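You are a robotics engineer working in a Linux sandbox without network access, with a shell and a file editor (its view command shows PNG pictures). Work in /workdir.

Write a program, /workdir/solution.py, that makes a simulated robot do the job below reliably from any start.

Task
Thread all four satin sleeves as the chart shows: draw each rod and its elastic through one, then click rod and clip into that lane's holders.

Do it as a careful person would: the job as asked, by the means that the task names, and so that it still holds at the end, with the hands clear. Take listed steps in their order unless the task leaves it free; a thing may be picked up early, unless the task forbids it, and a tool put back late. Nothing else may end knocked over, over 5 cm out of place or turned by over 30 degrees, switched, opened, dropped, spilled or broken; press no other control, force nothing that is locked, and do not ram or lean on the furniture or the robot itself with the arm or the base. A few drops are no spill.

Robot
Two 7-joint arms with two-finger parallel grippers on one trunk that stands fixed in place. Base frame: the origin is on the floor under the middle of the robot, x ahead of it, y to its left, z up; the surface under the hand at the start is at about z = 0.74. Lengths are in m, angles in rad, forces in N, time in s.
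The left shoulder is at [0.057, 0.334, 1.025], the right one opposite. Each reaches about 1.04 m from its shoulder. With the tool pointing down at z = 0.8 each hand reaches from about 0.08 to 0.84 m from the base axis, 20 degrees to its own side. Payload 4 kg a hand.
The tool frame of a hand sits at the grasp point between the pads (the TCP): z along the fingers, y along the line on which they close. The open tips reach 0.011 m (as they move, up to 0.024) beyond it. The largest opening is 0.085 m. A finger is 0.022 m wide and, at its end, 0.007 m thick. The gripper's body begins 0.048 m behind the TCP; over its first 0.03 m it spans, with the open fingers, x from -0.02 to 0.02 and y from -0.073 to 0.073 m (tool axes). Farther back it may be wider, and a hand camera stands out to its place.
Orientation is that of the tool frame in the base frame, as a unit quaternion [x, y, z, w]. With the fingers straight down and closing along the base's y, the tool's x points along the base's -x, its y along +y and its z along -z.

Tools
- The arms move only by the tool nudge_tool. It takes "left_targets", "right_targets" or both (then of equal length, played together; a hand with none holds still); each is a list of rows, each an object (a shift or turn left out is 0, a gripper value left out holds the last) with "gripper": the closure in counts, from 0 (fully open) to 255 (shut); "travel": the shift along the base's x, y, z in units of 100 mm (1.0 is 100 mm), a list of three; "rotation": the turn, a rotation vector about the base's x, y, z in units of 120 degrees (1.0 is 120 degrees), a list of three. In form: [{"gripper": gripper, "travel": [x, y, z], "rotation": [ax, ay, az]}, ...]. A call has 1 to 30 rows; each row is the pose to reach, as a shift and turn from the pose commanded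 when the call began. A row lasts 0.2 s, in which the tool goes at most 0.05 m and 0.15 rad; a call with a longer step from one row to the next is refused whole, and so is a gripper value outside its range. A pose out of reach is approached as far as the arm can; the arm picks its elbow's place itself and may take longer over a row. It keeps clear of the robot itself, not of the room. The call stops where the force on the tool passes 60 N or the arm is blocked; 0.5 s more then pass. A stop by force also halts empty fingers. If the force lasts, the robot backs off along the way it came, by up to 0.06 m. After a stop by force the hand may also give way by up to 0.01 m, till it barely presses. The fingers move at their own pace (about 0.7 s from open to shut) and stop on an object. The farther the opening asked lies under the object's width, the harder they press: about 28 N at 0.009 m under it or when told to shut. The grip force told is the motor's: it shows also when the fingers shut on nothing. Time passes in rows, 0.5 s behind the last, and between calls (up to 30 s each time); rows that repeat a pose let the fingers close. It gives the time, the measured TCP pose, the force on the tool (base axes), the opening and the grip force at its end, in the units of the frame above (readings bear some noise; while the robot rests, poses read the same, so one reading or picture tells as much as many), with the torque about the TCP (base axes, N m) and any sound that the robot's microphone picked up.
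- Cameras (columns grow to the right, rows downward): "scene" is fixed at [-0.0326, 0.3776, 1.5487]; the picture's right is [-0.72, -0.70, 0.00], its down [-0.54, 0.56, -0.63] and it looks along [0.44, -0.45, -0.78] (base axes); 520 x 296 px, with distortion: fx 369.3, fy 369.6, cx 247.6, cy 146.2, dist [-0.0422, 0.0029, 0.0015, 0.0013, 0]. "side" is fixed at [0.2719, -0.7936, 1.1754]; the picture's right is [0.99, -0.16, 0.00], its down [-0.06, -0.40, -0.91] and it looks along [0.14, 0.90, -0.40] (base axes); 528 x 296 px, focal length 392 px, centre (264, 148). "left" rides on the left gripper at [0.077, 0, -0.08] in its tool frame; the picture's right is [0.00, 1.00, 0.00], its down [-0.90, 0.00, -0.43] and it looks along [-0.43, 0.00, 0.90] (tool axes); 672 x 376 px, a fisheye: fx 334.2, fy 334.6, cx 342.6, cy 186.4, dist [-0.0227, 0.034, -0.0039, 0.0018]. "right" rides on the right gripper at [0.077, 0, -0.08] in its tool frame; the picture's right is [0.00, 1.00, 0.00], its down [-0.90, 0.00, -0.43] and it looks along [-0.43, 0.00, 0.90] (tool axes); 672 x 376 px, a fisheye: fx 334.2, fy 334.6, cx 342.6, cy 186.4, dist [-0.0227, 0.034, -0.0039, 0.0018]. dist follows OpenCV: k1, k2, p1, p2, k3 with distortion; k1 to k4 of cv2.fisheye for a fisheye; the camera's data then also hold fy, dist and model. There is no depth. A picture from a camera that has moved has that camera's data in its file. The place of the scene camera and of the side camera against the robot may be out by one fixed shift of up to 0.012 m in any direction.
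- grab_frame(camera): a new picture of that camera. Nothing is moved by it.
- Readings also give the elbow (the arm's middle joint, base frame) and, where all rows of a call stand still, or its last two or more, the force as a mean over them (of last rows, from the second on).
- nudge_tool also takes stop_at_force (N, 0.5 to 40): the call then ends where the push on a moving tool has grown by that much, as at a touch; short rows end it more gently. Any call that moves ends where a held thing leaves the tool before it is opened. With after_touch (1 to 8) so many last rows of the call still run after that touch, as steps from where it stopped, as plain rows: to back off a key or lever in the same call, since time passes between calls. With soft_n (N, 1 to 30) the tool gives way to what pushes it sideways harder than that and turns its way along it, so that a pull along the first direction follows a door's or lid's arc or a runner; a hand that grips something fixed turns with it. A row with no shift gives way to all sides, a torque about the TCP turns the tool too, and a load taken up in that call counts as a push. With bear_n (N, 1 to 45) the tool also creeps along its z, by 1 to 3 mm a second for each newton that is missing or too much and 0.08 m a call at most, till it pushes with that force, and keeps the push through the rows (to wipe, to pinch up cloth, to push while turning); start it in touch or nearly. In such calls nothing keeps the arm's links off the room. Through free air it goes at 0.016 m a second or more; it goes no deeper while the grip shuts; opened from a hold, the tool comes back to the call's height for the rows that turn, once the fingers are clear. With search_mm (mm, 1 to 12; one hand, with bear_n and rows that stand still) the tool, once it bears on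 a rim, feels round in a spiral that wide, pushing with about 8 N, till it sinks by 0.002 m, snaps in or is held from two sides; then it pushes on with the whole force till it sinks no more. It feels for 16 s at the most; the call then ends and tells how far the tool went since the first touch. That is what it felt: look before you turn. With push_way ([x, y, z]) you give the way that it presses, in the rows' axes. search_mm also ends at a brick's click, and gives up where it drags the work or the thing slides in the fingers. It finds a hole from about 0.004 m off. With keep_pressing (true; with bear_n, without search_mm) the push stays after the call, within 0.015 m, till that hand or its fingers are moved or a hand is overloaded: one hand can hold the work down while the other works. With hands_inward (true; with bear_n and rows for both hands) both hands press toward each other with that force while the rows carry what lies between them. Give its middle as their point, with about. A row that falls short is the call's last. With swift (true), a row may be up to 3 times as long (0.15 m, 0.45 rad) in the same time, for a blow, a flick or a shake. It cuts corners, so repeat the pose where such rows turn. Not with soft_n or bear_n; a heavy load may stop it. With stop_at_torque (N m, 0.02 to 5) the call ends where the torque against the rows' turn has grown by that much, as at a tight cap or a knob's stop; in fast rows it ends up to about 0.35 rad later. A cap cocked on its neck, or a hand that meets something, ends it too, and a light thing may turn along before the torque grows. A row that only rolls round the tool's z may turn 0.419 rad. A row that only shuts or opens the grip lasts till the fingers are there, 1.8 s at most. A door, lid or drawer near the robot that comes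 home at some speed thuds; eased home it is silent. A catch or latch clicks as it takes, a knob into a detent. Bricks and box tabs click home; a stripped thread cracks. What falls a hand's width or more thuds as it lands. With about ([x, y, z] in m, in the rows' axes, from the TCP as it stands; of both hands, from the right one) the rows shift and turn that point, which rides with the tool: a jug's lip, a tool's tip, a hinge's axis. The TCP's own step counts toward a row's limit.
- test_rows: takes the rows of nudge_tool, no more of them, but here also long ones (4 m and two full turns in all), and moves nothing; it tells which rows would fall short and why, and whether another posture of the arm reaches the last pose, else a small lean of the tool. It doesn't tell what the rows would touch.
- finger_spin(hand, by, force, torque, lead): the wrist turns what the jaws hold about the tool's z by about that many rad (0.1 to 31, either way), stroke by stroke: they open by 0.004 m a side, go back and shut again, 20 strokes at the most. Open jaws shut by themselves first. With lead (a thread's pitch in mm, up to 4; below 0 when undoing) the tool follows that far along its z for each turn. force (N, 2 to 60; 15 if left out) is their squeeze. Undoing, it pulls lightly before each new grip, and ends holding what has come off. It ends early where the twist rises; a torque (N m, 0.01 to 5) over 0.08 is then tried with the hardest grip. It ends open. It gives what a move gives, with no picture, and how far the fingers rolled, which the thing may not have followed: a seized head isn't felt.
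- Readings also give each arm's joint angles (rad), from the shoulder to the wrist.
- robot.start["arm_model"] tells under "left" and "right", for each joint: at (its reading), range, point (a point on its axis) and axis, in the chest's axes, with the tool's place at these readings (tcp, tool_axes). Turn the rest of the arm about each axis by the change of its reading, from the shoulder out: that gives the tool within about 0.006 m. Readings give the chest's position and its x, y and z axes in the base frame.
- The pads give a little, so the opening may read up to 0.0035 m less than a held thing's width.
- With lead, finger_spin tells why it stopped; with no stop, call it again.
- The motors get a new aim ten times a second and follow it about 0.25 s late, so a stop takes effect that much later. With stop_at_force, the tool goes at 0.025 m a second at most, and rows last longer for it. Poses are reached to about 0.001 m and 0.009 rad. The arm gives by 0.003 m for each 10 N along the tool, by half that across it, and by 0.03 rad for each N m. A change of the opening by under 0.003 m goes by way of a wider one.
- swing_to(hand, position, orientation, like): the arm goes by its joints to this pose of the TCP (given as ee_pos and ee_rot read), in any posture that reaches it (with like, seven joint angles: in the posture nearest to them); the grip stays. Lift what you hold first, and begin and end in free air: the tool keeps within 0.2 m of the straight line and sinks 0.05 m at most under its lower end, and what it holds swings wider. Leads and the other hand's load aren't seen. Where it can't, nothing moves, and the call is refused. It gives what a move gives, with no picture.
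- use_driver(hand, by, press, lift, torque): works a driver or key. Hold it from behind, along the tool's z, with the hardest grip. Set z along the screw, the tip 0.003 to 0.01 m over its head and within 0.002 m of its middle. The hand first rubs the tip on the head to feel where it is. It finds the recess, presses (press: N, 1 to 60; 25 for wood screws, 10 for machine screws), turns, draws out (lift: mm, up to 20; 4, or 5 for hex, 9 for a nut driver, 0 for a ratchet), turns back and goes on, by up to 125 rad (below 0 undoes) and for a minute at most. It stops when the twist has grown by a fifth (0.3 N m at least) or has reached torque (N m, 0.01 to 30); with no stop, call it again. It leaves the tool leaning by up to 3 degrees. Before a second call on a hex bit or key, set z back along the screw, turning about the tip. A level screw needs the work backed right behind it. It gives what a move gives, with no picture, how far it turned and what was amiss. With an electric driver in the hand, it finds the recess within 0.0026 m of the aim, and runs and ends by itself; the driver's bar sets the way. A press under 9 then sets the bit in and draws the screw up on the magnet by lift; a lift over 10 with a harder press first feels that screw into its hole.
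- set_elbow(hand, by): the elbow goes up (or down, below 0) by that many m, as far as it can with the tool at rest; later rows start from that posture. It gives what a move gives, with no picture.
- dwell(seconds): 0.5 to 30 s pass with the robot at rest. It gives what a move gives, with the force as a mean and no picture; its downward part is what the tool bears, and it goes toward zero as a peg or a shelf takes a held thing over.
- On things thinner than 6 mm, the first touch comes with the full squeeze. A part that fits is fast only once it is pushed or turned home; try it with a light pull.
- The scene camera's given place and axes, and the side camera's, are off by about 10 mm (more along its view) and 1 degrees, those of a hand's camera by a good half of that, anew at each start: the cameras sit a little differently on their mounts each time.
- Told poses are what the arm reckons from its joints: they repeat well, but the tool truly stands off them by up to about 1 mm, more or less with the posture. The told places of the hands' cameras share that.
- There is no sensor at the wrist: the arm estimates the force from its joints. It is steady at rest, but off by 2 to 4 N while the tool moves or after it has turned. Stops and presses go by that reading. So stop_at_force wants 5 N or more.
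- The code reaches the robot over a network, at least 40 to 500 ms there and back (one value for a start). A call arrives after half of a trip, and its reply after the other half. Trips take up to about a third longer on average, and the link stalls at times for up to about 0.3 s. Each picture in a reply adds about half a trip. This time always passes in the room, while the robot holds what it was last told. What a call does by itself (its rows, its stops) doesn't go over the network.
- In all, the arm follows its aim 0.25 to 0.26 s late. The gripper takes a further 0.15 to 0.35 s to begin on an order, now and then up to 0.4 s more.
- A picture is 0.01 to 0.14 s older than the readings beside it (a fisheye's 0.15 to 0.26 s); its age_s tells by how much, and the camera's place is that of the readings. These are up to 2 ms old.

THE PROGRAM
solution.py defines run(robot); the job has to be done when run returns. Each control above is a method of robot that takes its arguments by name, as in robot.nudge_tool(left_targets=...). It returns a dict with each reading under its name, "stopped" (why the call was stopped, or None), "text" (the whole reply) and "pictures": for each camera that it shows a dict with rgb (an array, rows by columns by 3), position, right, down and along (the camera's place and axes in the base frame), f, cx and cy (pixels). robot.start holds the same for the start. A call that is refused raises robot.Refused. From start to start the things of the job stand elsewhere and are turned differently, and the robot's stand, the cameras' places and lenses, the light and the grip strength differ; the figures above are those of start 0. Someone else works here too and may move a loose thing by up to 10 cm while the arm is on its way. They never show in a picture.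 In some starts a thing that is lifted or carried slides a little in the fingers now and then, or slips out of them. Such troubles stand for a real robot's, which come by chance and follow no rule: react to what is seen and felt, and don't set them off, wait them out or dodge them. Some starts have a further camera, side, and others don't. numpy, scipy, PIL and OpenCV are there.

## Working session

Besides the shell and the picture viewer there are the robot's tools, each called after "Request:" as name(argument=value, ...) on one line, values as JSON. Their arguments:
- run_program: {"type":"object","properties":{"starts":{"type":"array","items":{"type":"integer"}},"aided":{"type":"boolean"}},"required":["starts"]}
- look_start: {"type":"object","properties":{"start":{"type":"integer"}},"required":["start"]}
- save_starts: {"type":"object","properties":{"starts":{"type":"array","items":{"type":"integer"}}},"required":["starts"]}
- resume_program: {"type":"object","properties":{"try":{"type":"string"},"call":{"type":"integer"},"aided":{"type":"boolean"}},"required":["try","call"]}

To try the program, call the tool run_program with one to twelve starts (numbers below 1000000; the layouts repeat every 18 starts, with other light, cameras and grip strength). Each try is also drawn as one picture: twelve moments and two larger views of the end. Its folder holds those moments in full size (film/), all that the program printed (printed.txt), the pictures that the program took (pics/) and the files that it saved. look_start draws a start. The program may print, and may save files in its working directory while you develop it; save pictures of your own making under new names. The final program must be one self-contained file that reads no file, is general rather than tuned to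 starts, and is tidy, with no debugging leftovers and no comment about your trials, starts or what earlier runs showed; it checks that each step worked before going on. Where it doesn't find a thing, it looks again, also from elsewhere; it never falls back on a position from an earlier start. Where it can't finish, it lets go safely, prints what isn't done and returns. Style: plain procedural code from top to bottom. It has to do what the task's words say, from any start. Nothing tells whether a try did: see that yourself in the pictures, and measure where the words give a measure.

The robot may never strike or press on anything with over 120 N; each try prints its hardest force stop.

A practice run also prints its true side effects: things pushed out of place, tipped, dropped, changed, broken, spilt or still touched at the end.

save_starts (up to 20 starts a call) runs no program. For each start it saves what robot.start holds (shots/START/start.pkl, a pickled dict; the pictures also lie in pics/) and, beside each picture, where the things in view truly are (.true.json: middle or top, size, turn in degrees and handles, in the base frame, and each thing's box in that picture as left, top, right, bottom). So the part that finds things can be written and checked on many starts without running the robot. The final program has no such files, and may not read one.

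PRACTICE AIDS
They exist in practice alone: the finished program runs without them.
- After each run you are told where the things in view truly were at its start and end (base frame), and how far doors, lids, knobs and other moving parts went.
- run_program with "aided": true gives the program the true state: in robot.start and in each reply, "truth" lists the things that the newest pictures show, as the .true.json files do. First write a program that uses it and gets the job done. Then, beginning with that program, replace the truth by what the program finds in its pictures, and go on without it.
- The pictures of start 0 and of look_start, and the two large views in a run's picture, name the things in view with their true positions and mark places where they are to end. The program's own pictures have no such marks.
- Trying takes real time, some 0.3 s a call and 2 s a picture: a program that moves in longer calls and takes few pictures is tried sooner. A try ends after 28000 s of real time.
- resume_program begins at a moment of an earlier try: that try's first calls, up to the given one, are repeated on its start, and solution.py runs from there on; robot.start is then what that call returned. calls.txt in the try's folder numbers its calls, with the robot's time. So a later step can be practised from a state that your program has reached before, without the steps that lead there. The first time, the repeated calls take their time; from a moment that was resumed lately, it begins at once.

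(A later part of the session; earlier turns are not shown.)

```bash
cd /workdir; cat src/d_clip.py src/e_rod.py src/f_eye.py
```

```text
# ---------------------------------------------------------------- the clips: model and fit
# The clip frame has its origin under the middle of the mouth: a runs back toward the handles,
# b across the clip and c up from the base. The base is the one long face that shows no wires.

CLIP_CORNERS = np.array([[a, b, c] for a, c in ((0, 0), (0.024, 0), (0.0185, 0.0195), (0, 0.004))
                         for b in (-0.0205, 0.0205)])
CLIP_MIDDLE = np.array([0.0135, 0, 0.0069])
UPPER_GRIP, LOWER_GRIP, BODY_GRIP = np.array([[0.033, 0, 0.035], [0.044, 0, 0.001], [0.012, 0, 0.008]])
HANDLE_WIDTH, BODY_WIDTH = 0.0125, 0.04
CLIP_FLIP = Rotation.from_rotvec(np.pi * unit(np.array([21.25, 0, 7.75]))).as_matrix()
CLIP_FACES = np.unique(ConvexHull(CLIP_CORNERS).equations.round(6), axis=0)
CLIP_TOUCH = np.abs(CLIP_CORNERS @ CLIP_FACES[:, :3].T + CLIP_FACES[:, 3]) < 1e-5
CLIP_EDGES = np.array([(i, j, *np.flatnonzero(CLIP_TOUCH[i] & CLIP_TOUCH[j])) for i in range(8) for j in range(i)
                       if np.count_nonzero(CLIP_TOUCH[i] & CLIP_TOUCH[j]) == 2])
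PATCH_STEP, PATCH_HALF = 0.0004, 200
RANDOM = np.random.default_rng(0)


def wire_points(bends, count):
    """Evenly spaced points on both legs of a handle, from its bends in mm."""
    bends = np.array(bends) / 1000
    run = np.concatenate([[0], np.cumsum(np.linalg.norm(np.diff(bends, axis=0), axis=1))])
    leg = np.stack([np.interp((np.arange(count) + 0.5) / count * run[-1], run, column) for column in bends.T], 1)
    return np.vstack([leg, leg * [1, -1, 1]])


CLIP_WIRES = np.vstack([
    wire_points([(0.6, 8, 6), (23, 2.8, 26), (31, 6.5, 33), (36, 5.5, 37.3), (38.5, 0, 39.3)], 14),
    wire_points([(25, 3.7, 1), (30.5, 2.8, 1), (41.5, 6.5, 1), (48, 5.5, 1), (51, 0, 1)], 7)])


def make_patch(view, target):
    """An undistorted cut-out round a place, with maps of what is dark and of what is a bright wire."""
    along = unit(target - view["place"])
    right = unit(np.cross(view["axes"][:, 1], along))
    axes = np.stack([right, np.cross(along, right), along], 1)
    steps = np.arange(-PATCH_HALF, PATCH_HALF + 1) * PATCH_STEP
    pixels = project(view, target + steps[None, :, None] * axes[:, 0] + steps[:, None, None] * axes[:, 1])
    log, free = sample(view["log"], pixels), (sample(view["open"], pixels) > 0.99).astype(np.float32)
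    bright, cord = log.max(2), sample(view["cord"], pixels)
    level = np.percentile(bright[free > 0], 65) if free.any() else 0.0
    dark = np.clip((level - cv2.morphologyEx(bright, cv2.MORPH_OPEN, disc(5)) - 0.2) / 1.1, 0, 1).astype(np.float32)
    ridge = cv2.morphologyEx(log[..., 1], cv2.MORPH_TOPHAT, disc(5))
    wire = np.clip((ridge - 0.04) / (0.22 + 0.6 * dark), 0, 1) * (1 - cv2.dilate(cord, disc(2)))
    maps = {blur: np.dstack([cv2.GaussianBlur(dark, (0, 0), blur),
                             cv2.GaussianBlur(cv2.dilate(wire, disc(blur - 1)), (0, 0), blur), free])
            for blur in (1, 2, 4, 6)}
    return {"place": view["place"], "axes": axes, "maps": maps,
            "focal": np.linalg.norm(target - view["place"]) / PATCH_STEP}


def patch_pixels(patch, turns, middles, points):
    """Where points of the clip fall in a patch, for many poses of the clip."""
    local = (points - CLIP_MIDDLE).astype(np.float32) @ (turns.transpose(0, 2, 1) @ patch["axes"]).astype(np.float32)
    local += ((middles - patch["place"]) @ patch["axes"]).astype(np.float32)[:, None]
    return local[..., :2] * (np.float32(patch["focal"]) / local[..., 2:]) + PATCH_HALF


def clip_scores(patches, turns, middles, blur):
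    """For many poses, how well the body's outline and the wires match, each from about 0 to 1."""
    sums = np.zeros((4, len(turns)))
    for patch in patches:
        eye = np.einsum("nij,ni->nj", turns, patch["place"] - middles) + CLIP_MIDDLE
        above = eye @ CLIP_FACES[:, :3].T + CLIP_FACES[:, 3]
        corners = patch_pixels(patch, turns, middles, CLIP_CORNERS)
        first, run = corners[:, CLIP_EDGES[:, 0]], corners[:, CLIP_EDGES[:, 1]] - corners[:, CLIP_EDGES[:, 0]]
        length = np.hypot(run[..., 0], run[..., 1]) + 1e-6
        normals = run[..., ::-1] * np.float32([1, -1])
        outward = np.sign(((first - corners.mean(1, keepdims=True)) * normals).sum(2))
        normals *= (outward * (1 + blur) / length)[..., None]
        points = first[:, :, None] + run[:, :, None] * np.float32([[0.14], [0.38], [0.62], [0.86]])
        inner, outer = (sample(patch["maps"][blur], points + side * normals[:, :, None]) for side in (-1, 1))
        on_outline = above[:, CLIP_EDGES[:, 2]] * above[:, CLIP_EDGES[:, 3]] < 0
        weights = (length * on_outline)[..., None] * inner[..., 2] * outer[..., 2]
        sums[0] += (weights * np.tanh((inner[..., 0] - outer[..., 0]) / 0.35)).sum((1, 2))
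        sums[1] += weights.sum((1, 2))

        clear = (CLIP_WIRES @ CLIP_FACES[:, :3].T + CLIP_FACES[:, 3]).astype(np.float32)
        slope = above.astype(np.float32)[:, None] - clear + 1e-9
        crossing = -clear / slope
        hidden = np.where(slope < 0, crossing, 0).max(2) < np.where(slope > 0, crossing, 1).min(2)
        wires = sample(patch["maps"][blur], patch_pixels(patch, turns, middles, CLIP_WIRES))
        weights = ~hidden * wires[..., 2]
        sums[2] += (weights * (wires[..., 1] - 0.3)).sum(1)
        sums[3] += wires[..., 2].sum(1)
    return sums[0] / (sums[1] + 200), sums[2] / (sums[3] + 10) / 0.55


def rest_heights(turns):
    """How high the middle of a clip lies over what it rests on."""
    return -(turns[:, 2] @ (np.vstack([CLIP_CORNERS, CLIP_WIRES]) - CLIP_MIDDLE).T).min(1)


def refine_clip(patches, turns, middles, stages, doubt):
    """Improve poses by random steps that get finer, keeping fewer and fewer of the best.

    Doubt tells how unlikely poses are, whatever the pictures show.
    """
    def match(blur):
        return sum(clip_scores(patches, turns, middles, blur)) - doubt(turns, middles)

    for keep, flip, tries, blur, spread in stages:
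        best = np.argsort(-match(blur))[:keep]
        turns, middles = turns[best], middles[best]
        if flip:
            turns, middles = np.vstack([turns, turns @ CLIP_FLIP]), np.vstack([middles, middles])
        for _ in range(4):
            noise = RANDOM.normal(size=(len(turns), tries, 6)) * RANDOM.uniform(0.2, 1, (len(turns), tries, 1)) * spread
            noise[:, 0] = 0
            noise = noise.reshape(-1, 6)
            turns = Rotation.from_rotvec(noise[:, :3] * 60).as_matrix() @ np.repeat(turns, tries, 0)
            middles = np.repeat(middles, tries, 0) + noise[:, 3:]
            scores = match(blur).reshape(-1, tries)
            best = scores.argmax(1) + tries * np.arange(len(scores))
            turns, middles = turns[best], middles[best]
    best = match(1).argmax()
    outline_match, wire_match = clip_scores(patches, turns, middles, 1)
    return SimpleNamespace(axes=turns[best], middle=middles[best], origin=middles[best] - turns[best] @ CLIP_MIDDLE,
                           outline=outline_match[best], wires=wire_match[best], doubt=doubt(turns, middles)[best])


FINE_STAGES = ((10, True, 40, 2, 0.0012), (4, False, 100, 1, 0.0006), (2, False, 150, 1, 0.0003))


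def clip_turns(pitches, count):
    """Random orientations of a clip that lies with its mouth raised by about one of these angles (degrees)."""
    angles = np.stack([RANDOM.uniform(0, 360, count), RANDOM.choice(pitches, count), np.zeros(count)], 1)
    return Rotation.from_euler("ZYX", angles + RANDOM.normal(size=(count, 3)) * 5, degrees=True).as_matrix()


def fit_clip(views, sights, floor):
    """The pose of the clip whose body lies on these lines of sight, given as (camera's place, point)."""
    def afloat(turns, middles):
        return 12 * np.clip(np.abs(middles[:, 2] - rest_heights(turns) - floor) - 0.003, 0, 0.025)

    turns = np.vstack([clip_turns([0, 108, -139], 1500), Rotation.random(3500, random_state=RANDOM).as_matrix()])
    places, points = np.array(sights)[RANDOM.integers(len(sights), size=len(turns))].transpose(1, 0, 2)
    heights = floor + rest_heights(turns) + RANDOM.exponential(0.002, len(turns))
    middles = places + (points - places) * ((heights - places[:, 2]) / (points - places)[:, 2])[:, None]
    patches = [make_patch(view, middles.mean(0)) for view in views]
    stages = ((250, False, 10, 6, 0.004), (40, True, 25, 4, 0.0025)) + FINE_STAGES
    return refine_clip(patches, turns, middles, stages, afloat)


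def refit_clip(view, origin, axes):
    """The pose of a clip that is about where it is expected. What one view leaves open stays as expected."""
    def astray(turns, middles):
        shifts = middles + turns @ (UPPER_GRIP - CLIP_MIDDLE) - origin - axes @ UPPER_GRIP
        return 0.35 * np.linalg.norm(turns - axes, axis=(1, 2)) + 30 * np.linalg.norm(shifts, axis=1)

    middle = origin + axes @ CLIP_MIDDLE
    noise = RANDOM.normal(size=(600, 6)) * RANDOM.uniform(0, 1, (600, 1)) * 0.004
    turns = Rotation.from_rotvec(noise[:, :3] * 60).as_matrix() @ axes
    stages = ((20, False, 30, 4, 0.002), (8, False, 60, 2, 0.0012)) + FINE_STAGES[1:]
    return refine_clip([make_patch(view, middle)], turns, middle + noise[:, 3:], stages, astray)


def clip_is_there(view, clip):
    """Whether the view shows the clip where it was, as far as it isn't hidden."""
    if sample(view["open"], project(view, clip.origin + CLIP_CORNERS @ clip.axes.T)).mean() < 0.6:
        return True
    check = refit_clip(view, clip.origin, clip.axes)
    moved = is_clip(check) and np.linalg.norm((check.middle - clip.middle)[:2]) > 0.006
    return check.outline + check.wires > 0.4 and not moved


def is_standing(clip):
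    """Whether the clip stands on the ends of its handles, mouth up."""
    return clip.axes[2, 0] < -0.8


def is_clip(clip):
    return clip is not None and clip.outline > 0.15 and (clip.outline + clip.wires > 0.75 or clip.outline > 0.55)


# ---------------------------------------------------------------- plan views and the rods
# A rod is known by its two ends, the tail (with the eye and the elastic) and the nose.

PLAN_STEP, PLAN_HALF, PLAN_Z = 0.001, 400, TABLE_Z + BOARD_THICK + 0.004


def metal_map(bright, blue, usual_bright, usual_blue, painted):
    """How much a plan looks like thin metal: greyer than the board or its stripes, or unlike the grey table."""
    warm = np.clip(-usual_blue / 0.15 - 0.7, 0, 1)
    metal = warm * (blue - usual_blue - 0.05) / 0.3 + (1 - warm) * (np.abs(bright - usual_bright) - 0.02) / 0.16
    grey = np.minimum(np.minimum(blue + 0.42, 0.15 - blue) / 0.15, (median_map(bright, 41, 2, 70) + 0.36 - bright) / 0.12)
    grey = cv2.morphologyEx(grey.astype(np.float32), cv2.MORPH_OPEN, np.ones((3, 3), np.uint8))
    return np.clip(metal, 0, 1) * (1 - painted) + np.clip(grey, 0, 1) * painted


def median_map(values, size, least, steps):
    """The median round each cell of a map, reckoned in so many steps to the unit from the least value on."""
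    return cv2.medianBlur(np.clip((values - least) * steps, 0, 255).astype(np.uint8), size) / steps + least


def make_plan(view):
    """The view laid flat on the board's plane, with maps of thin metal, elastic and dark bodies."""
    if "plan" not in view:
        along = view["axes"][:, 2]
        middle = view["place"] + along * (PLAN_Z - view["place"][2]) / min(along[2], -0.5)
        steps = np.arange(-PLAN_HALF, PLAN_HALF + 1) * PLAN_STEP
        points = np.stack(np.meshgrid(middle[0] + steps, middle[1] + steps, [PLAN_Z]), -1)[:, :, 0]
        pixels = project(view, points)
        sharp = sum(np.linalg.norm(np.gradient(pixels, axis=axis), axis=2) for axis in (0, 1))
        free = (sample(view["free"], pixels) > 0.99) & (sharp > 0.9)
        log, blue, cord, painted = (sample(view[name], pixels) for name in ("log", "blue", "cord", "painted"))
        bright = log.mean(2)
        usual_bright, usual_blue = median_map(bright, 19, 2, 70), median_map(blue, 19, -0.55, 100)
        metal = metal_map(bright, blue, usual_bright, usual_blue, painted) * (1 - cv2.dilate(cord, disc(1))) * free
        level = np.percentile(log.max(2)[free], 60)
        shade = level - cv2.morphologyEx(log.max(2), cv2.MORPH_OPEN, disc(2))
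        dark = (shade > 0.6) & (blue < 0.3) & (blue > np.where(shade > 0.9, -0.5, -0.3))
        dark = cv2.morphologyEx(dark.astype(np.uint8), cv2.MORPH_OPEN, disc(4)) * (sample(view["open"], pixels) > 0.99)
        off_board = np.any(np.abs(to_jig(view["jig"], points)[..., :2]) > BOARD_HALF - 0.005, axis=2)
        view["plan"] = SimpleNamespace(
            place=view["place"], middle=middle, points=points, dark=dark * free, cord=cord * free,
            near_cord=cv2.dilate(cv2.GaussianBlur(cord, (0, 0), 1) * free, disc(7)).astype(np.float32),
            ground=np.dstack([usual_bright, usual_blue, off_board]).astype(np.float32),
            maps=np.dstack([cv2.GaussianBlur(metal, (0, 0), 1),
                            cv2.GaussianBlur(cv2.dilate(cord, disc(1)), (0, 0), 1.5), free]).astype(np.float32))
    return view["plan"]


def plan_pixels(plan, points):
    scale = (plan.place[2] - PLAN_Z) / (plan.place[2] - points[..., 2:])
    return (plan.place[:2] + (points[..., :2] - plan.place[:2]) * scale - plan.middle[:2]) / PLAN_STEP + PLAN_HALF


def rod_scores(plans, tails, ways):
    """For many rods, given by tail and direction, how well the shaft and how well the ends match."""
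    across = unit(np.cross(ways, [0, 0, 1]))[:, None]
    sums = np.zeros((6, len(tails)))

    def read(image, plan, reaches, aside=0.0):
        return sample(image, plan_pixels(plan, tails[:, None] + ways[:, None] * reaches[:, None] + aside * across))

    shaft = np.linspace(0.012, ROD_LENGTH - 0.004, 16)
    for plan in plans:
        on, left, right = (read(plan.maps, plan, shaft, aside) for aside in (0, -0.007, 0.007))
        one, other = (read(plan.ground, plan, shaft, aside) for aside in (-0.008, 0.008))
        edge = np.clip(np.abs(one - other)[..., :2].sum(2) / 0.3 - 0.3, 0, 1) * np.maximum(one, other)[..., 2]
        wide = 0.2 * (left[..., 0] + right[..., 0]) + 0.4 * np.minimum(left, right)[..., 0]
        seen = on[..., 2] * left[..., 2] * right[..., 2]
        sums[0] += (seen * (on[..., 0] + 0.1 * on[..., 1] - wide - 0.6 * edge)).sum(1)
        sums[1] += seen.sum(1)
        tail = read(plan.maps, plan, np.array([-0.02, -0.012, -0.005, -0.002, 0.005, 0.01, 0.016]))
        ring = sum(read(plan.maps, plan, np.array([0.005]), aside)[:, 0, 0] for aside in (-0.003, 0.003))
        seen = tail[..., 2].min(1)
        sums[2] += seen * (tail[..., 1] @ [0, 0, 0.3, 0.5, -0.2, -0.2, -0.1] + 0.4 * ring
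                           + tail[..., 0] @ [-0.3, -0.3, 0, 0, -0.6, 0.2, 0.3])
        sums[3] += seen
        nose = read(plan.maps, plan, ROD_LENGTH + np.array([-0.006, -0.002, 0.002, 0.006, 0.014, 0.022]))
        seen = nose[..., 2].min(1)
        sums[4] += seen * (nose[..., 0] @ [0.5, 0.5, -0.3, -0.3, -0.2, -0.2])
        sums[5] += seen
    return sums[0] / (sums[1] + 4), 0.6 * sums[2] / (sums[3] + 0.3) + 0.4 * sums[4] / (sums[5] + 0.3)


def rod_match(plans, tails, ways):
    shaft, ends = rod_scores(plans, tails, ways)
    tied = np.mean([sample(plan.near_cord, plan_pixels(plan, tails)) for plan in plans], 0)
    return shaft + 0.4 * ends - 0.5 * np.abs(ways[:, 2]) - 0.15 * np.clip(1 - 2 * tied, 0, 1)


def refine_rod(plans, tails, ways):
    """The best rod near these guesses."""
    stages = ((6, 0.004), (4, 0.003), (2, 0.002), (8, 0.002), (4, 0.002), (2, 0.001), (2, 0.0005))
    for stage, (keep, spread) in enumerate(stages):
        if stage == 3:
            best = rod_match(plans, tails, ways).argmax()
            slid = tails[best] + np.arange(-0.06, 0.06, 0.002)[:, None] * ways[best]
            tails = np.vstack([slid, slid + ways[best] * ROD_LENGTH])
            ways = np.repeat([ways[best], -ways[best]], len(slid), 0)
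        best = np.argsort(-rod_match(plans, tails, ways))[:keep]
        noise = RANDOM.normal(size=(2, keep, 120, 3)) * RANDOM.uniform(0.1, 1, (keep, 120, 1)) * spread
        noise[:, :, 0] = 0
        middles = (tails + ways * ROD_LENGTH / 2)[best, None] + noise[0]
        ways = unit(ways[best, None] + noise[1] * 10).reshape(-1, 3)
        tails = middles.reshape(-1, 3) - ways * ROD_LENGTH / 2
    best = rod_match(plans, tails, ways).argmax()
    shaft, ends = rod_scores(plans, tails[best, None], ways[best, None])
    return SimpleNamespace(tail=tails[best], way=ways[best], nose=tails[best] + ways[best] * ROD_LENGTH,
                           shaft=shaft[0], ends=ends[0])


def gap_to_rod(points, rod):
    """The level distance of points from a rod."""
    reach = np.clip((points - rod.tail) @ rod.way, 0, ROD_LENGTH)
    return np.linalg.norm((points - rod.tail - reach[..., None] * rod.way)[..., :2], axis=-1)


def find_rods(views):
    """All rods in the views, best match first. Each starts where an elastic does."""
    plans, guesses = [make_plan(view) for view in views], []
    angles = np.radians(np.arange(0, 360, 2.0))
    fan = np.stack([np.cos(angles), np.sin(angles), 0 * angles], 1)
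    for plan in plans:
        on_cord = (plan.cord > 0.5) & (cv2.dilate(plan.maps[..., 0], disc(9)) > 0.5)
        by_cord = (plan.maps[..., 0] > 0.7) & (cv2.dilate(plan.near_cord, disc(9)) > 0.5)
        starts = plan.points[::2, ::2][(on_cord | by_cord)[::2, ::2]]
        starts = starts[RANDOM.permutation(len(starts))[:1500]]
        tails, ways = np.repeat(starts, len(fan), 0), np.tile(fan, (len(starts), 1))
        shafts = tails[:, None] + ways[:, None] * np.linspace(0.02, 0.14, 7)[:, None]
        quick = sample(plan.maps[..., 0].copy(), plan_pixels(plan, shafts))
        best = np.argsort(-quick.mean(1))[:8000]
        tails, ways = tails[best], ways[best]
        scores = rod_match([plan], tails, ways)
        while len(scores) and scores.max() > 0.35:
            best = scores.argmax()
            guesses.append((scores[best], plan, tails[best], ways[best]))
            offsets = tails + ways * ROD_LENGTH / 2 - tails[best] - ways[best] * ROD_LENGTH / 2
            scores[(np.linalg.norm(offsets, axis=1) < 0.03) & (ways @ ways[best] > 0.97)] = 0
    rods = []
    for _, plan, tail, way in sorted(guesses, key=lambda guess: -guess[0])[:24]:
        heights = TABLE_Z + np.arange(0.0025, 0.04, 0.003)
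        tails = plan.place + (tail - plan.place) * ((plan.place[2] - heights) / (plan.place[2] - PLAN_Z))[:, None]
        rods.append(refine_rod(plans, tails, np.tile(way, (len(tails), 1))))
    found = []
    for rod in sorted(rods, key=lambda rod: -rod.shaft - rod.ends):
        shaft = np.linspace(rod.tail, rod.nose, 10)
        apart = all(np.mean(gap_to_rod(shaft, other) < 0.004) < 0.35 for other in found)
        if apart and rod.shaft > 0.3 and rod.ends > 0.25:
            found.append(rod)
    return found


def cord_on_rod(views, rod):
    """Whether an elastic lies across the rod's shaft."""
    shaft = rod.tail + np.arange(0.02, ROD_LENGTH - 0.004, 0.002)[:, None] * rod.way
    maps = np.array([sample(view["plan"].maps, plan_pixels(view["plan"], shaft)) for view in views])
    return np.max((maps[..., 1] * maps[..., 2]).sum(0) / (maps[..., 2].sum(0) + 0.2)) > 0.55


def seen_metal(views, points):
    """How much the points look like metal, in the mean of those views that show them; nought where none does."""
    maps = np.array([sample(make_plan(view).maps, plan_pixels(make_plan(view), points)) for view in views])
    return (maps[..., 0] * maps[..., 2]).sum(0) / np.maximum(maps[..., 2].sum(0), 1), np.minimum(maps[..., 2].sum(0), 1)


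def find_nose(views, jig, lane):
    """The rod that lies in the tube with its nose out at the far end, or None."""
    lengths, sides = np.array(list(itertools.product(np.arange(0.017, 0.08, 0.0005), np.linspace(-0.06, 0.06, 7)))).T
    ways = unit(np.stack([sides, -np.ones_like(sides), 0 * sides], 1)) @ turn_z(jig[3]).T
    noses = to_base(jig, (LANE_U[lane], TUBE_END_V, TUBE_REST_W)) + ways * lengths[:, None]
    shafts = noses[:, None] - ways[:, None] * (np.linspace(0.05, 0.8, 8) * lengths[:, None])[..., None]
    tips = noses[:, None] + ways[:, None] * np.array([-0.004, -0.0015, 0.0015, 0.004])[:, None]
    metal, seen = seen_metal(views, shafts)
    scores = metal.sum(1) / np.maximum(seen.sum(1), 1) + seen_metal(views, tips)[0] @ [0.5, 0.5, -0.5, -0.5]
    best = (scores - 0.7 * np.abs(sides)).argmax()
    if scores[best] < 0.85:
        return None
    return SimpleNamespace(nose=noses[best], way=ways[best], tail=noses[best] - ways[best] * ROD_LENGTH)


def drawn_rod_scores(views, jig, lane, tails, ways):
    """For many rods in the jig frame, how much of their length shows as metal beyond the tube and off the holders."""
    points = tails[:, None] + ways[:, None] * np.linspace(0.004, ROD_LENGTH, 50)[:, None]
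    beyond = (points[..., 1] < TUBE_END_V - 0.003) & (np.abs(points[..., 1] - HOLDER_V) > 0.018)
    evidence, seen = 0, 0.5
    for view in views:
        plan = make_plan(view)
        maps = sample(plan.maps, plan_pixels(plan, to_base(jig, points)))
        evidence, seen = evidence + maps[..., 2] * (maps[..., 0] - maps[..., 1] - 0.3), seen + maps[..., 2]
    leaving = tails + ways * ((TUBE_END_V - tails[:, 1:2]) / ways[:, 1:2])
    in_tube = tails[:, 1] > TUBE_END_V
    off_tube = in_tube * np.linalg.norm(leaving - [LANE_U[lane], TUBE_END_V, TUBE_REST_W + 0.001], axis=1)
    sunk = np.maximum(ROD_RADIUS - points[..., 2].min(1), 0)
    return (beyond * evidence / seen).mean(1) - 30 * (np.maximum(off_tube - 0.004, 0) + sunk)


def find_drawn_rod(views, jig, lane):
    """The rod that is more than half out of the lane's tube, drooping from it or lying beyond it, or None."""
    ways = unit(RANDOM.normal((0, -1, -0.05), (0.2, 0, 0.12), (8000, 3)))
    tails = RANDOM.uniform((-0.04, -0.16, ROD_RADIUS), (0.04, TUBE_END_V, TUBE_REST_W), ways.shape)
    tails[::3] = [0, TUBE_END_V, TUBE_REST_W] - ways[::3] * RANDOM.uniform(0, ROD_LENGTH - 0.02, (len(ways[::3]), 1))
    tails[:, 0] += LANE_U[lane]
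    for keep, spread in ((40, 0.005), (20, 0.003), (10, 0.002), (5, 0.001), (5, 0.0005)):
        best = np.argsort(-drawn_rod_scores(views, jig, lane, tails, ways))[:keep]
        noise = RANDOM.normal(size=(keep, 100, 7)) * RANDOM.uniform(0, spread, (keep, 100, 1))
        tails = (tails[best, None] + noise[..., :3] + 5 * noise[..., 6:] * ways[best, None]).reshape(-1, 3)
        ways = unit(ways[best, None] + 8 * noise[..., 3:6]).reshape(-1, 3)
    scores = drawn_rod_scores(views, jig, lane, tails, ways)
    best = scores.argmax()
    if scores[best] < 0.1 or tails[best, 1] > TUBE_END_V + ROD_LENGTH / 2:
        return None
    tail, way = to_base(jig, tails[best]), turn_z(jig[3]) @ ways[best]
    return SimpleNamespace(tail=tail, way=way, nose=tail + way * ROD_LENGTH)


def dark_points(view, jig):
    """The places in the plan that show a dark body, but for the chart's foot."""
    plan = make_plan(view)
    points = plan.points[plan.dark > 0]
    u, v, _ = to_jig(jig, points).T
    return points[(u < BOARD_HALF[0] - 0.004) | (v > 0.3)]


def floor_under(jig, place):
    """The height of the board or of the table under a place."""
    return jig[2] if np.all(np.abs(to_jig(jig, place)[:2]) < BOARD_HALF + 0.012) else TABLE_Z


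def find_clip(views, jig, near, within, others):
    """The clip whose dark body is nearest to a place, or None. Bodies at the other places come last."""
    spots = [dark_points(view, jig) for view in views]
    spots = [view["place"] + (points - view["place"]) * (view["place"][2] - near[2]) / (view["place"][2] - PLAN_Z)
             for view, points in zip(views, spots)]
    points = np.vstack(spots)
    costs = np.linalg.norm(points - near, axis=1)
    if len(others):
        costs += 0.08 * (cKDTree(others[:, :2]).query(points[:, :2])[0] < 0.012)
    for _ in range(3):
        if not len(points) or costs.min() > within:
            break
        sights = []
        for view, seen in zip(views, spots):
            spot = points[costs.argmin()]
            if len(seen) and np.linalg.norm(seen - spot, axis=1).min() < 0.025:
                for _ in range(5):
                    spot = seen[np.linalg.norm(seen - spot, axis=1) < 0.03].mean(0)
                sights.append((view["place"], spot))
        clip = fit_clip(views, sights, floor_under(jig, sights[0][1]))
        if is_clip(clip) or clip.outline > 0.33:
            return clip
        costs[np.linalg.norm(points - points[costs.argmin()], axis=1) < 0.04] = np.inf
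    return None


# ---------------------------------------------------------------- the eye of a rod that lies in its holder
# The rod has eight flats and rests on one of them; it only clicks home with the right one up.

FLAT = np.pi / 4
STRIP_STEP = 0.00025


def lane_strip(view, jig, lane):
    """How much bluer than the board a strip round the seated rod's tail is. Its rows run along v."""
    us, vs = np.meshgrid(np.arange(-36, 37), np.arange(-260, 261))
    places = np.stack([us, vs, 0 * us], -1) * STRIP_STEP + [LANE_U[lane], SEATED_TAIL_V, HOLDER_SEAT_W]
    pixels = project(view, to_base(jig, places))
    blue = sample(view["blue"], pixels)
    bare = (sample(view["free"], pixels) > 0.99) & (sample(view["painted"], pixels) < 0.01)
    board = max(np.percentile(blue, 20), BOARD_BLUENESS - 0.05)
    return (np.clip(blue - board, 0, 1) * bare).astype(np.float32)


def eye_pattern(view, jig, lane, roll):
    """How the strip shows the end of the shaft, the eye and, from row 84 on, the elastic."""
    camera = to_jig(jig, view["place"]) - [LANE_U[lane], SEATED_TAIL_V, HOLDER_SEAT_W]
    angles = np.linspace(0, 2 * np.pi, 25)
    across = EYE_HALF_WIDTH * np.clip(1.3 * np.sin(angles), -1, 1)
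    ring = np.stack([across * np.cos(roll), EYE_LENGTH * (0.47 * np.cos(angles) - 0.5), across * np.sin(roll)], 1)
    ring = (ring[:, :2] - ring[:, 2:] * camera[:2] / camera[2]) / STRIP_STEP + [22, 84]
    pattern = np.zeros((97, 45), np.float32)
    cv2.polylines(pattern, [np.round(ring).astype(np.int32)], False, 0.4, 5)
    cv2.fillConvexPoly(pattern, np.array([[18, 30], [26, 30], [33, 8], [33, 0], [11, 0], [11, 8]], np.int32), 0.45)
    pattern[84:, 15:30] = 1.0
    return cv2.GaussianBlur(pattern, (0, 0), 3.0)


def find_eye(views, jig, lane):
    """The place along the lane of the rod's tail, and its roll but for a half turn, and how well each roll matches."""
    flats, scores = (0, 1, -1, 2), 0
    for view in views:
        strip = lane_strip(view, jig, lane)
        patterns = [eye_pattern(view, jig, lane, flat * FLAT) for flat in flats]
        matches = [cv2.matchTemplate(strip, pattern, cv2.TM_CCOEFF_NORMED).max(1) for pattern in patterns]
        scores += cv2.blur(np.array(matches), (3, 1)) / len(views)
    number, row = np.unravel_index(scores.argmax(), scores.shape)
    tail_v = SEATED_TAIL_V + (row + 84 - 260) * STRIP_STEP
    return SimpleNamespace(tail_v=tail_v, flats=flats[number], scores=scores.max(1))
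```

```bash
cd /workdir; cat src/g_motion.py src/h_survey.py
```

```text
# ---------------------------------------------------------------- moving the hands
# A pose is (x, y, z, yaw, lean_x, lean_y): the tool points down, is turned by yaw about the
# vertical and is then leant by a level rotation vector. Yaw is kept unwrapped, like the wrist joint.

DOWN = Rotation.from_quat([0, 1, 0, 0])
SHOULDER = {"left": np.array([0.057, 0.334, 1.025]), "right": np.array([0.057, -0.334, 1.025])}
WRIST_BEHIND_TCP, WRIST_RANGE, YAW_RANGE = 0.3095, (0.275, 0.705), 2.6
WORK_YAW = {"left": np.pi / 2, "right": -np.pi / 2}
HAND_CORNERS = np.vstack([box(-0.02, 0.02, -0.073, 0.073, -0.1, -0.048),
                          box(0.062, 0.097, -0.018, 0.018, -0.11, -0.072)])
WALL_V = 0.73                # the side wall stands a little farther than this
SAFE_W = 0.11                # with the TCP this high, the fingers pass over all that is on the board


class Mishap(Exception):
    """A step didn't work; it may be tried again."""


def orientation(pose):
    return Rotation.from_rotvec([pose[4], pose[5], 0]) * Rotation.from_rotvec([0, 0, pose[3]]) * DOWN


def bearing(hand, place):
    """The direction from the hand's shoulder to a place."""
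    return np.arctan2(place[1] - SHOULDER[hand][1], place[0] - SHOULDER[hand][0])


def near_angle(angle, reference):
    return angle + 2 * np.pi * np.round((reference - angle) / (2 * np.pi))


def middle_yaw(hand, place):
    """The yaw at which the wrist joint is in the middle of its range."""
    return bearing(hand, place) + (np.pi if hand == "left" else -np.pi)


def pose_of(place, axes, yaw_near):
    """The pose of a tool with these axes (as columns), with its yaw unwrapped near yaw_near."""
    swing = np.cross([0, 0, -1], axes[:, 2])
    lean = unit(swing) * np.arctan2(np.linalg.norm(swing), -axes[2, 2])
    upright = Rotation.from_rotvec(-lean).apply(axes[:, 1])
    return np.array([*place, near_angle(np.arctan2(-upright[0], upright[1]), yaw_near), lean[0], lean[1]])


def measured_pose(reading, hand):
    place = np.array(reading[hand + "_ee_pos"], float)
    wrist_joint = reading[hand + "_joint angles"][6]
    yaw_near = middle_yaw(hand, place) + (-wrist_joint if hand == "left" else wrist_joint)
    return pose_of(place, Rotation.from_quat(reading[hand + "_ee_rot"]).as_matrix(), yaw_near)


def wrist_offset(hand, pose):
    return pose[:3] - WRIST_BEHIND_TCP * orientation(pose).apply([0, 0, 1]) - SHOULDER[hand]


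def overreach(hand, pose):
    """How far the wrist would lie beyond the arm's easy reach; below 0 where it is too near."""
    distance = np.linalg.norm(wrist_offset(hand, pose))
    return distance - np.clip(distance, *WRIST_RANGE)


def chart_gap(jig, pose):
    """How far the gripper and its camera keep off the chart that leans behind the last lane."""
    u, v, w = to_jig(jig, orientation(pose).apply(HAND_CORNERS) + pose[:3]).T
    return np.min(np.where(v < 0.3, 0.168 + 0.32 * (w + BOARD_THICK), 0.26) - u)


def upright(cell, hand, place, yaw, depth=0.0):
    """A pose with the tool pointing down at a place that lies depth beyond the TCP.

    The tool leans only as far as the arm's reach and the chart make it.
    """
    pose = np.array([*place, yaw, 0.0, 0.0])
    angle = bearing(hand, place)
    way = np.sign(overreach(hand, pose))
    while np.hypot(*pose[4:]) < 0.6:
        pose[:3] = place - orientation(pose).apply([0, 0, depth])
        if chart_gap(cell.jig, pose) < 0.006:
            pose[5] -= 0.02
        elif way * overreach(hand, pose) > 0:
            pose[4:] += way * 0.02 * np.array([np.sin(angle), -np.cos(angle)])
        else:
            break
    return pose


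def slanting(cell, hand, place, heading, pitch, camera_ahead, depth):
    """A pose whose fingers slant by pitch toward a heading, at a place that lies depth beyond the TCP."""
    yaw = near_angle(heading + np.pi * camera_ahead, middle_yaw(hand, place))
    if not pitch:
        return upright(cell, hand, place, yaw, depth)
    pose = np.array([*place, yaw, pitch * np.sin(heading), -pitch * np.cos(heading)])
    return shifted(pose, -orientation(pose).apply([0, 0, depth]))


def is_easy(cell, hand, pose, slack=0.005):
    """Whether the arm reaches the pose and keeps off the chart and the walls."""
    u, v, w = to_jig(cell.jig, SHOULDER[hand] + wrist_offset(hand, pose))
    return (-slack < overreach(hand, pose) < 0.005 and abs(pose[3] - middle_yaw(hand, pose)) < YAW_RANGE
            and chart_gap(cell.jig, pose) > 0.004 and u < min(0.1 + 0.32 * w, 0.19) and v < WALL_V - 0.1)


def over(cell, hand, place, yaw=None):
    """The upright pose at a place in the jig frame; by default the camera faces away from the tubes."""
    yaw = WORK_YAW[hand] if yaw is None else yaw
    return upright(cell, hand, to_base(cell.jig, place), cell.jig[3] + yaw)


def fitting_yaw(hand, place, yaw):
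    """The yaw, or its opposite where the wrist joint can't turn that far."""
    middle = middle_yaw(hand, place)
    return near_angle(yaw if abs(near_angle(yaw, middle) - middle) < YAW_RANGE else yaw + np.pi, middle)


def grip_on(pose, place, axes, thing="rod"):
    """What is held, and where its frame lies in the tool frame."""
    tool = orientation(pose).as_matrix()
    return SimpleNamespace(thing=thing, lost=False, place=(place - pose[:3]) @ tool, axes=tool.T @ axes)


def holds_on(cell, hand):
    """Whether the fingers still have what they gripped."""
    least = 0.0025 if cell.grip[hand].thing == "rod" else 0.008
    return not cell.grip[hand].lost and cell.reading[hand + "_width"] > least


def held_frame(cell, hand):
    """The place and axes of what the hand holds."""
    tool = orientation(cell.pose[hand]).as_matrix()
    return cell.pose[hand][:3] + tool @ cell.grip[hand].place, tool @ cell.grip[hand].axes


def carrying(grip, hand, place, axes):
    """The pose that brings the frame of a thing, held with this grip, to this place and these axes."""
    tool = axes @ grip.axes.T
    return pose_of(place - tool @ grip.place, tool, middle_yaw(hand, place))


def shifted(pose, shift):
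    return np.concatenate([pose[:3] + shift, pose[3:]])


def closure(opening):
    return int(np.clip(round(255 * (1 - opening / 0.085)), 0, 255))


def act(cell, control, **arguments):
    """Use one of the robot's controls. Notes its readings, a lost grip and whether a holder was heard to take hold."""
    try:
        cell.reading = reply = control(**arguments)
    except cell.robot.Refused as refusal:
        raise Mishap(f"refused: {refusal}") from None
    for sound in re.findall("snap|click|pop", " ".join(re.findall("heard:.*", reply["text"]))):
        cell.clicked = sound != "pop"
    for hand, grip in cell.grip.items():
        if grip is not None and f"({hand} hand): the held thing left" in reply["text"]:
            grip.lost = True
    return reply


def play(cell, paths, openings=None, **options):
    """Play lists of poses of equal length, one for each moving hand. Returns why it stopped, or None."""
    count = len(next(iter(paths.values())))
    for first in range(0, count, 20):
        arguments = {}
        for hand, path in paths.items():
            origin = cell.pose[hand]
            turns = [(orientation(pose) * orientation(origin).inv()).as_rotvec() for pose in path[first:first + 20]]
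            rows = [{"travel": ((pose - origin)[:3] * 10).tolist(), "rotation": (turn / np.radians(120)).tolist()}
                    for pose, turn in zip(path[first:], turns)]
            if openings and hand in openings:
                rows[0]["gripper"] = closure(openings[hand])
            arguments[hand + "_targets"] = rows
        reply = act(cell, cell.robot.nudge_tool, **arguments, **options)
        stop = reply["stopped"] or ("out of reach" if "out of reach" in reply["text"] else None)
        for hand, path in paths.items():
            cell.pose[hand] = measured_pose(reply, hand) if stop else path[first:first + 20][-1].copy()
        if stop:
            return stop
    return None


def move(cell, goals, openings=None, step=0.04, hold=0, **options):
    """Move hands along straight lines to their goal poses, then hold for some rows."""
    changes = {hand: goal - cell.pose[hand] for hand, goal in goals.items()}
    count = max(max(1, int(np.ceil(np.linalg.norm(change[:3]) / step)), int(np.ceil(np.linalg.norm(change[3:]) / 0.14)))
                for change in changes.values())
    shares = np.minimum(np.arange(1, count + hold + 1) / count, 1)
    paths = {hand: [cell.pose[hand] + share * change for share in shares] for hand, change in changes.items()}
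    return play(cell, paths, openings, **options)


def elbow_offset(cell, hand):
    """How far the elbow stands off the upright plane through shoulder and wrist."""
    across = unit(np.cross([0, 0, 1], wrist_offset(hand, cell.pose[hand])))
    return (np.array(cell.reading[hand + "_elbow"]) - SHOULDER[hand]) @ across


def elbow_room(cell, hand):
    """How far the elbow may still go toward the side wall."""
    return WALL_V - 0.1 - to_jig(cell.jig, cell.reading[hand + "_elbow"])[1] if cell.jig is not None else 1.0


def raise_elbow(cell, hand):
    """Keep the elbow up, where it is clear of the walls."""
    offset = elbow_offset(cell, hand)
    if abs(offset) > 0.13 or (elbow_room(cell, hand) < 0.13 and offset > 0.04):
        act(cell, cell.robot.set_elbow, hand=hand, by=0.2)


def take_posture(cell, hand):
    """Bring the arm into its elbow-up posture with the hand facing ahead; it has to be in free air."""
    place, sign = cell.pose[hand][:3], 1 if hand == "left" else -1
    angle = bearing(hand, place)
    like = [-sign * angle, 0.2, 0.0, 1.6, 0.0, 1.35, np.pi + sign * angle]
    if np.abs(np.array(cell.reading[hand + "_joint angles"]) - like).max() > 1.2:
        act(cell, cell.robot.swing_to, hand=hand, position=place.tolist(), orientation=DOWN.as_quat().tolist(),
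            like=like)
        cell.pose[hand] = measured_pose(cell.reading, hand)
    raise_elbow(cell, hand)


def set_fingers(cell, hand, opening):
    """Open or shut the fingers where the hand stands, and return the opening that they reach."""
    move(cell, {hand: cell.pose[hand]}, {hand: opening}, hold=2)
    return cell.reading[hand + "_width"]


def follow(cell, paths):
    """Play paths that have to be gone to their end."""
    stop = play(cell, paths)
    if stop:
        raise Mishap(stop)


def go(cell, goals, openings=None, **options):
    """A move that has to end at its goals."""
    stop = move(cell, goals, openings, **options)
    if stop:
        raise Mishap(stop)


def let_go(cell, hand, opening):
    """Open the fingers and draw them back along their own length."""
    cell.grip[hand] = None
    set_fingers(cell, hand, opening)
    go(cell, {hand: shifted(cell.pose[hand], -orientation(cell.pose[hand]).apply([0, 0, 0.025]))}, step=0.0125)


def rise(cell, hand):
    """Lift the hand straight up to the safe height."""
    short = cell.jig[2] + SAFE_W - cell.pose[hand][2]
    if short > 0.015:
        go(cell, {hand: shifted(cell.pose[hand], [0, 0, short])}, step=0.025)


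def swivel(cell, hand, goal, opening=None, step=0.04):
    """Go to a pose in stages, raising the elbow between them: it swings out as the tool leans."""
    share, openings = 0, None if opening is None else {hand: opening}
    while share < 1:
        change = goal - cell.pose[hand]
        share = min(1, np.clip(elbow_room(cell, hand), 0.04, 0.22) / (np.hypot(*change[4:]) + 1e-9))
        go(cell, {hand: cell.pose[hand] + share * change}, openings, step=step, hold=1)
        raise_elbow(cell, hand)
        if elbow_room(cell, hand) < 0 and goal[4] < min(-0.3, cell.pose[hand][4]):
            raise Mishap("the elbow has no room")


def travel(cell, hand, goal, opening=None, step=0.04):
    """Go through free air to a pose at about the safe height or above, and come to rest there."""
    rise(cell, hand)
    swivel(cell, hand, goal, opening, step)


def look(cell, hand):
    """A view from the hand, which has to be at rest."""
    reply = cell.robot.grab_frame(camera=hand)
    view = mount(make_view(reply["pictures"][hand], hand, cell.reading), cell.errors[hand])
    view["free"] = free_mask(view)
    return view if cell.jig is None else mark_colours(view, cell.jig, cell.tint[hand])


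def look_from(cell, hand, poses, opening=None, step=0.04):
    views = []
    for pose in poses:
        travel(cell, hand, pose, opening, step)
        views.append(look(cell, hand))
    return views


# ---------------------------------------------------------------- knowing where the jig stands

LOOK_OUTS = ({"left": (0.33, 0.22, 1.08), "right": (0.33, -0.2, 1.08)},
             {"left": (0.42, 0.10, 1.12), "right": (0.42, -0.34, 1.12)},
             {"left": (0.32, 0.36, 1.12), "right": (0.32, -0.08, 1.12)})
CALIBRATION_POSES = ({"left": ((-0.03, 0.30, 0.22), 180), "right": ((-0.02, -0.2, 0.18), -180)},
                     {"left": ((0.0, 0.22, 0.2), 30), "right": ((0.0, -0.22, 0.18), -30)},
                     {"left": ((0.0, 0.16, 0.27), 90), "right": ((0.0, -0.2, 0.25), -90)},
                     {"left": ((0.0, 0.13, 0.11), 90), "right": ((0.0, -0.18, 0.11), -90)})
PARKING = {"left": (0.0, 0.28, 0.18), "right": (0.0, -0.29, 0.15)}


def locate_jig(cell):
    """Find the jig from high above, wherever it stands. Returns the views that showed it."""
    for places in LOOK_OUTS:
        for hand in HANDS:
            move(cell, {hand: shifted(cell.pose[hand], [0, 0, max(0, 0.97 - cell.pose[hand][2])])})
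        move(cell, {hand: np.array([*places[hand], near_angle(0, cell.pose[hand][3]), 0, 0]) for hand in HANDS}, hold=2)
        for hand in HANDS:
            take_posture(cell, hand)
        move(cell, dict(cell.pose))
        views = [look(cell, hand) for hand in HANDS]
        jig = find_jig(views)
        if jig is not None:
            jig, errors, share = fit_jig(views, jig, cell.errors, (12, 6, 3), True)
            if share > 0.5 and abs(jig[2] - TABLE_Z - BOARD_THICK) < 0.003:
                cell.jig = jig
                return views, errors
    raise Mishap("the jig isn't to be seen")


def calibrate(cell):
    """Find the jig, and from several views of it how the hand cameras sit and what tint they have."""
    for _ in range(3):
        views, cell.errors = locate_jig(cell)
        for poses in CALIBRATION_POSES:
            goals = {hand: over(cell, hand, place, np.radians(yaw)) for hand, (place, yaw) in poses.items()}
            go(cell, goals, hold=2)
            for hand in HANDS:
                raise_elbow(cell, hand)
            views += [look(cell, hand) for hand in HANDS]
        jig, errors, share = fit_jig(views, cell.jig, {hand: np.zeros(6) for hand in HANDS}, (6, 3, 2), True)
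        if share > 0.7:
            cell.jig, cell.errors = jig, errors
            cell.tint = {view["hand"]: camera_tint(view, jig) for view in views}
            return
    raise Mishap("the views of the jig don't agree")


def refresh_jig(cell, views):
    """Bring the jig's pose up to date, if the views show enough of it where it is expected. Tells whether they do."""
    jig, _, share = fit_jig(views, cell.jig, cell.errors, (6, 3, 2), False)
    if share > 0.45:
        cell.jig = jig
    return share > 0.45


def check_jig(cell, views):
    """The jig is loose and may have been shifted: views with much of it in them have to show it in place."""
    if not refresh_jig(cell, views):
        cell.jig_lost = True
        raise Mishap("the jig has moved")


def park(cell, hand):
    travel(cell, hand, over(cell, hand, PARKING[hand]), 0.085)
```

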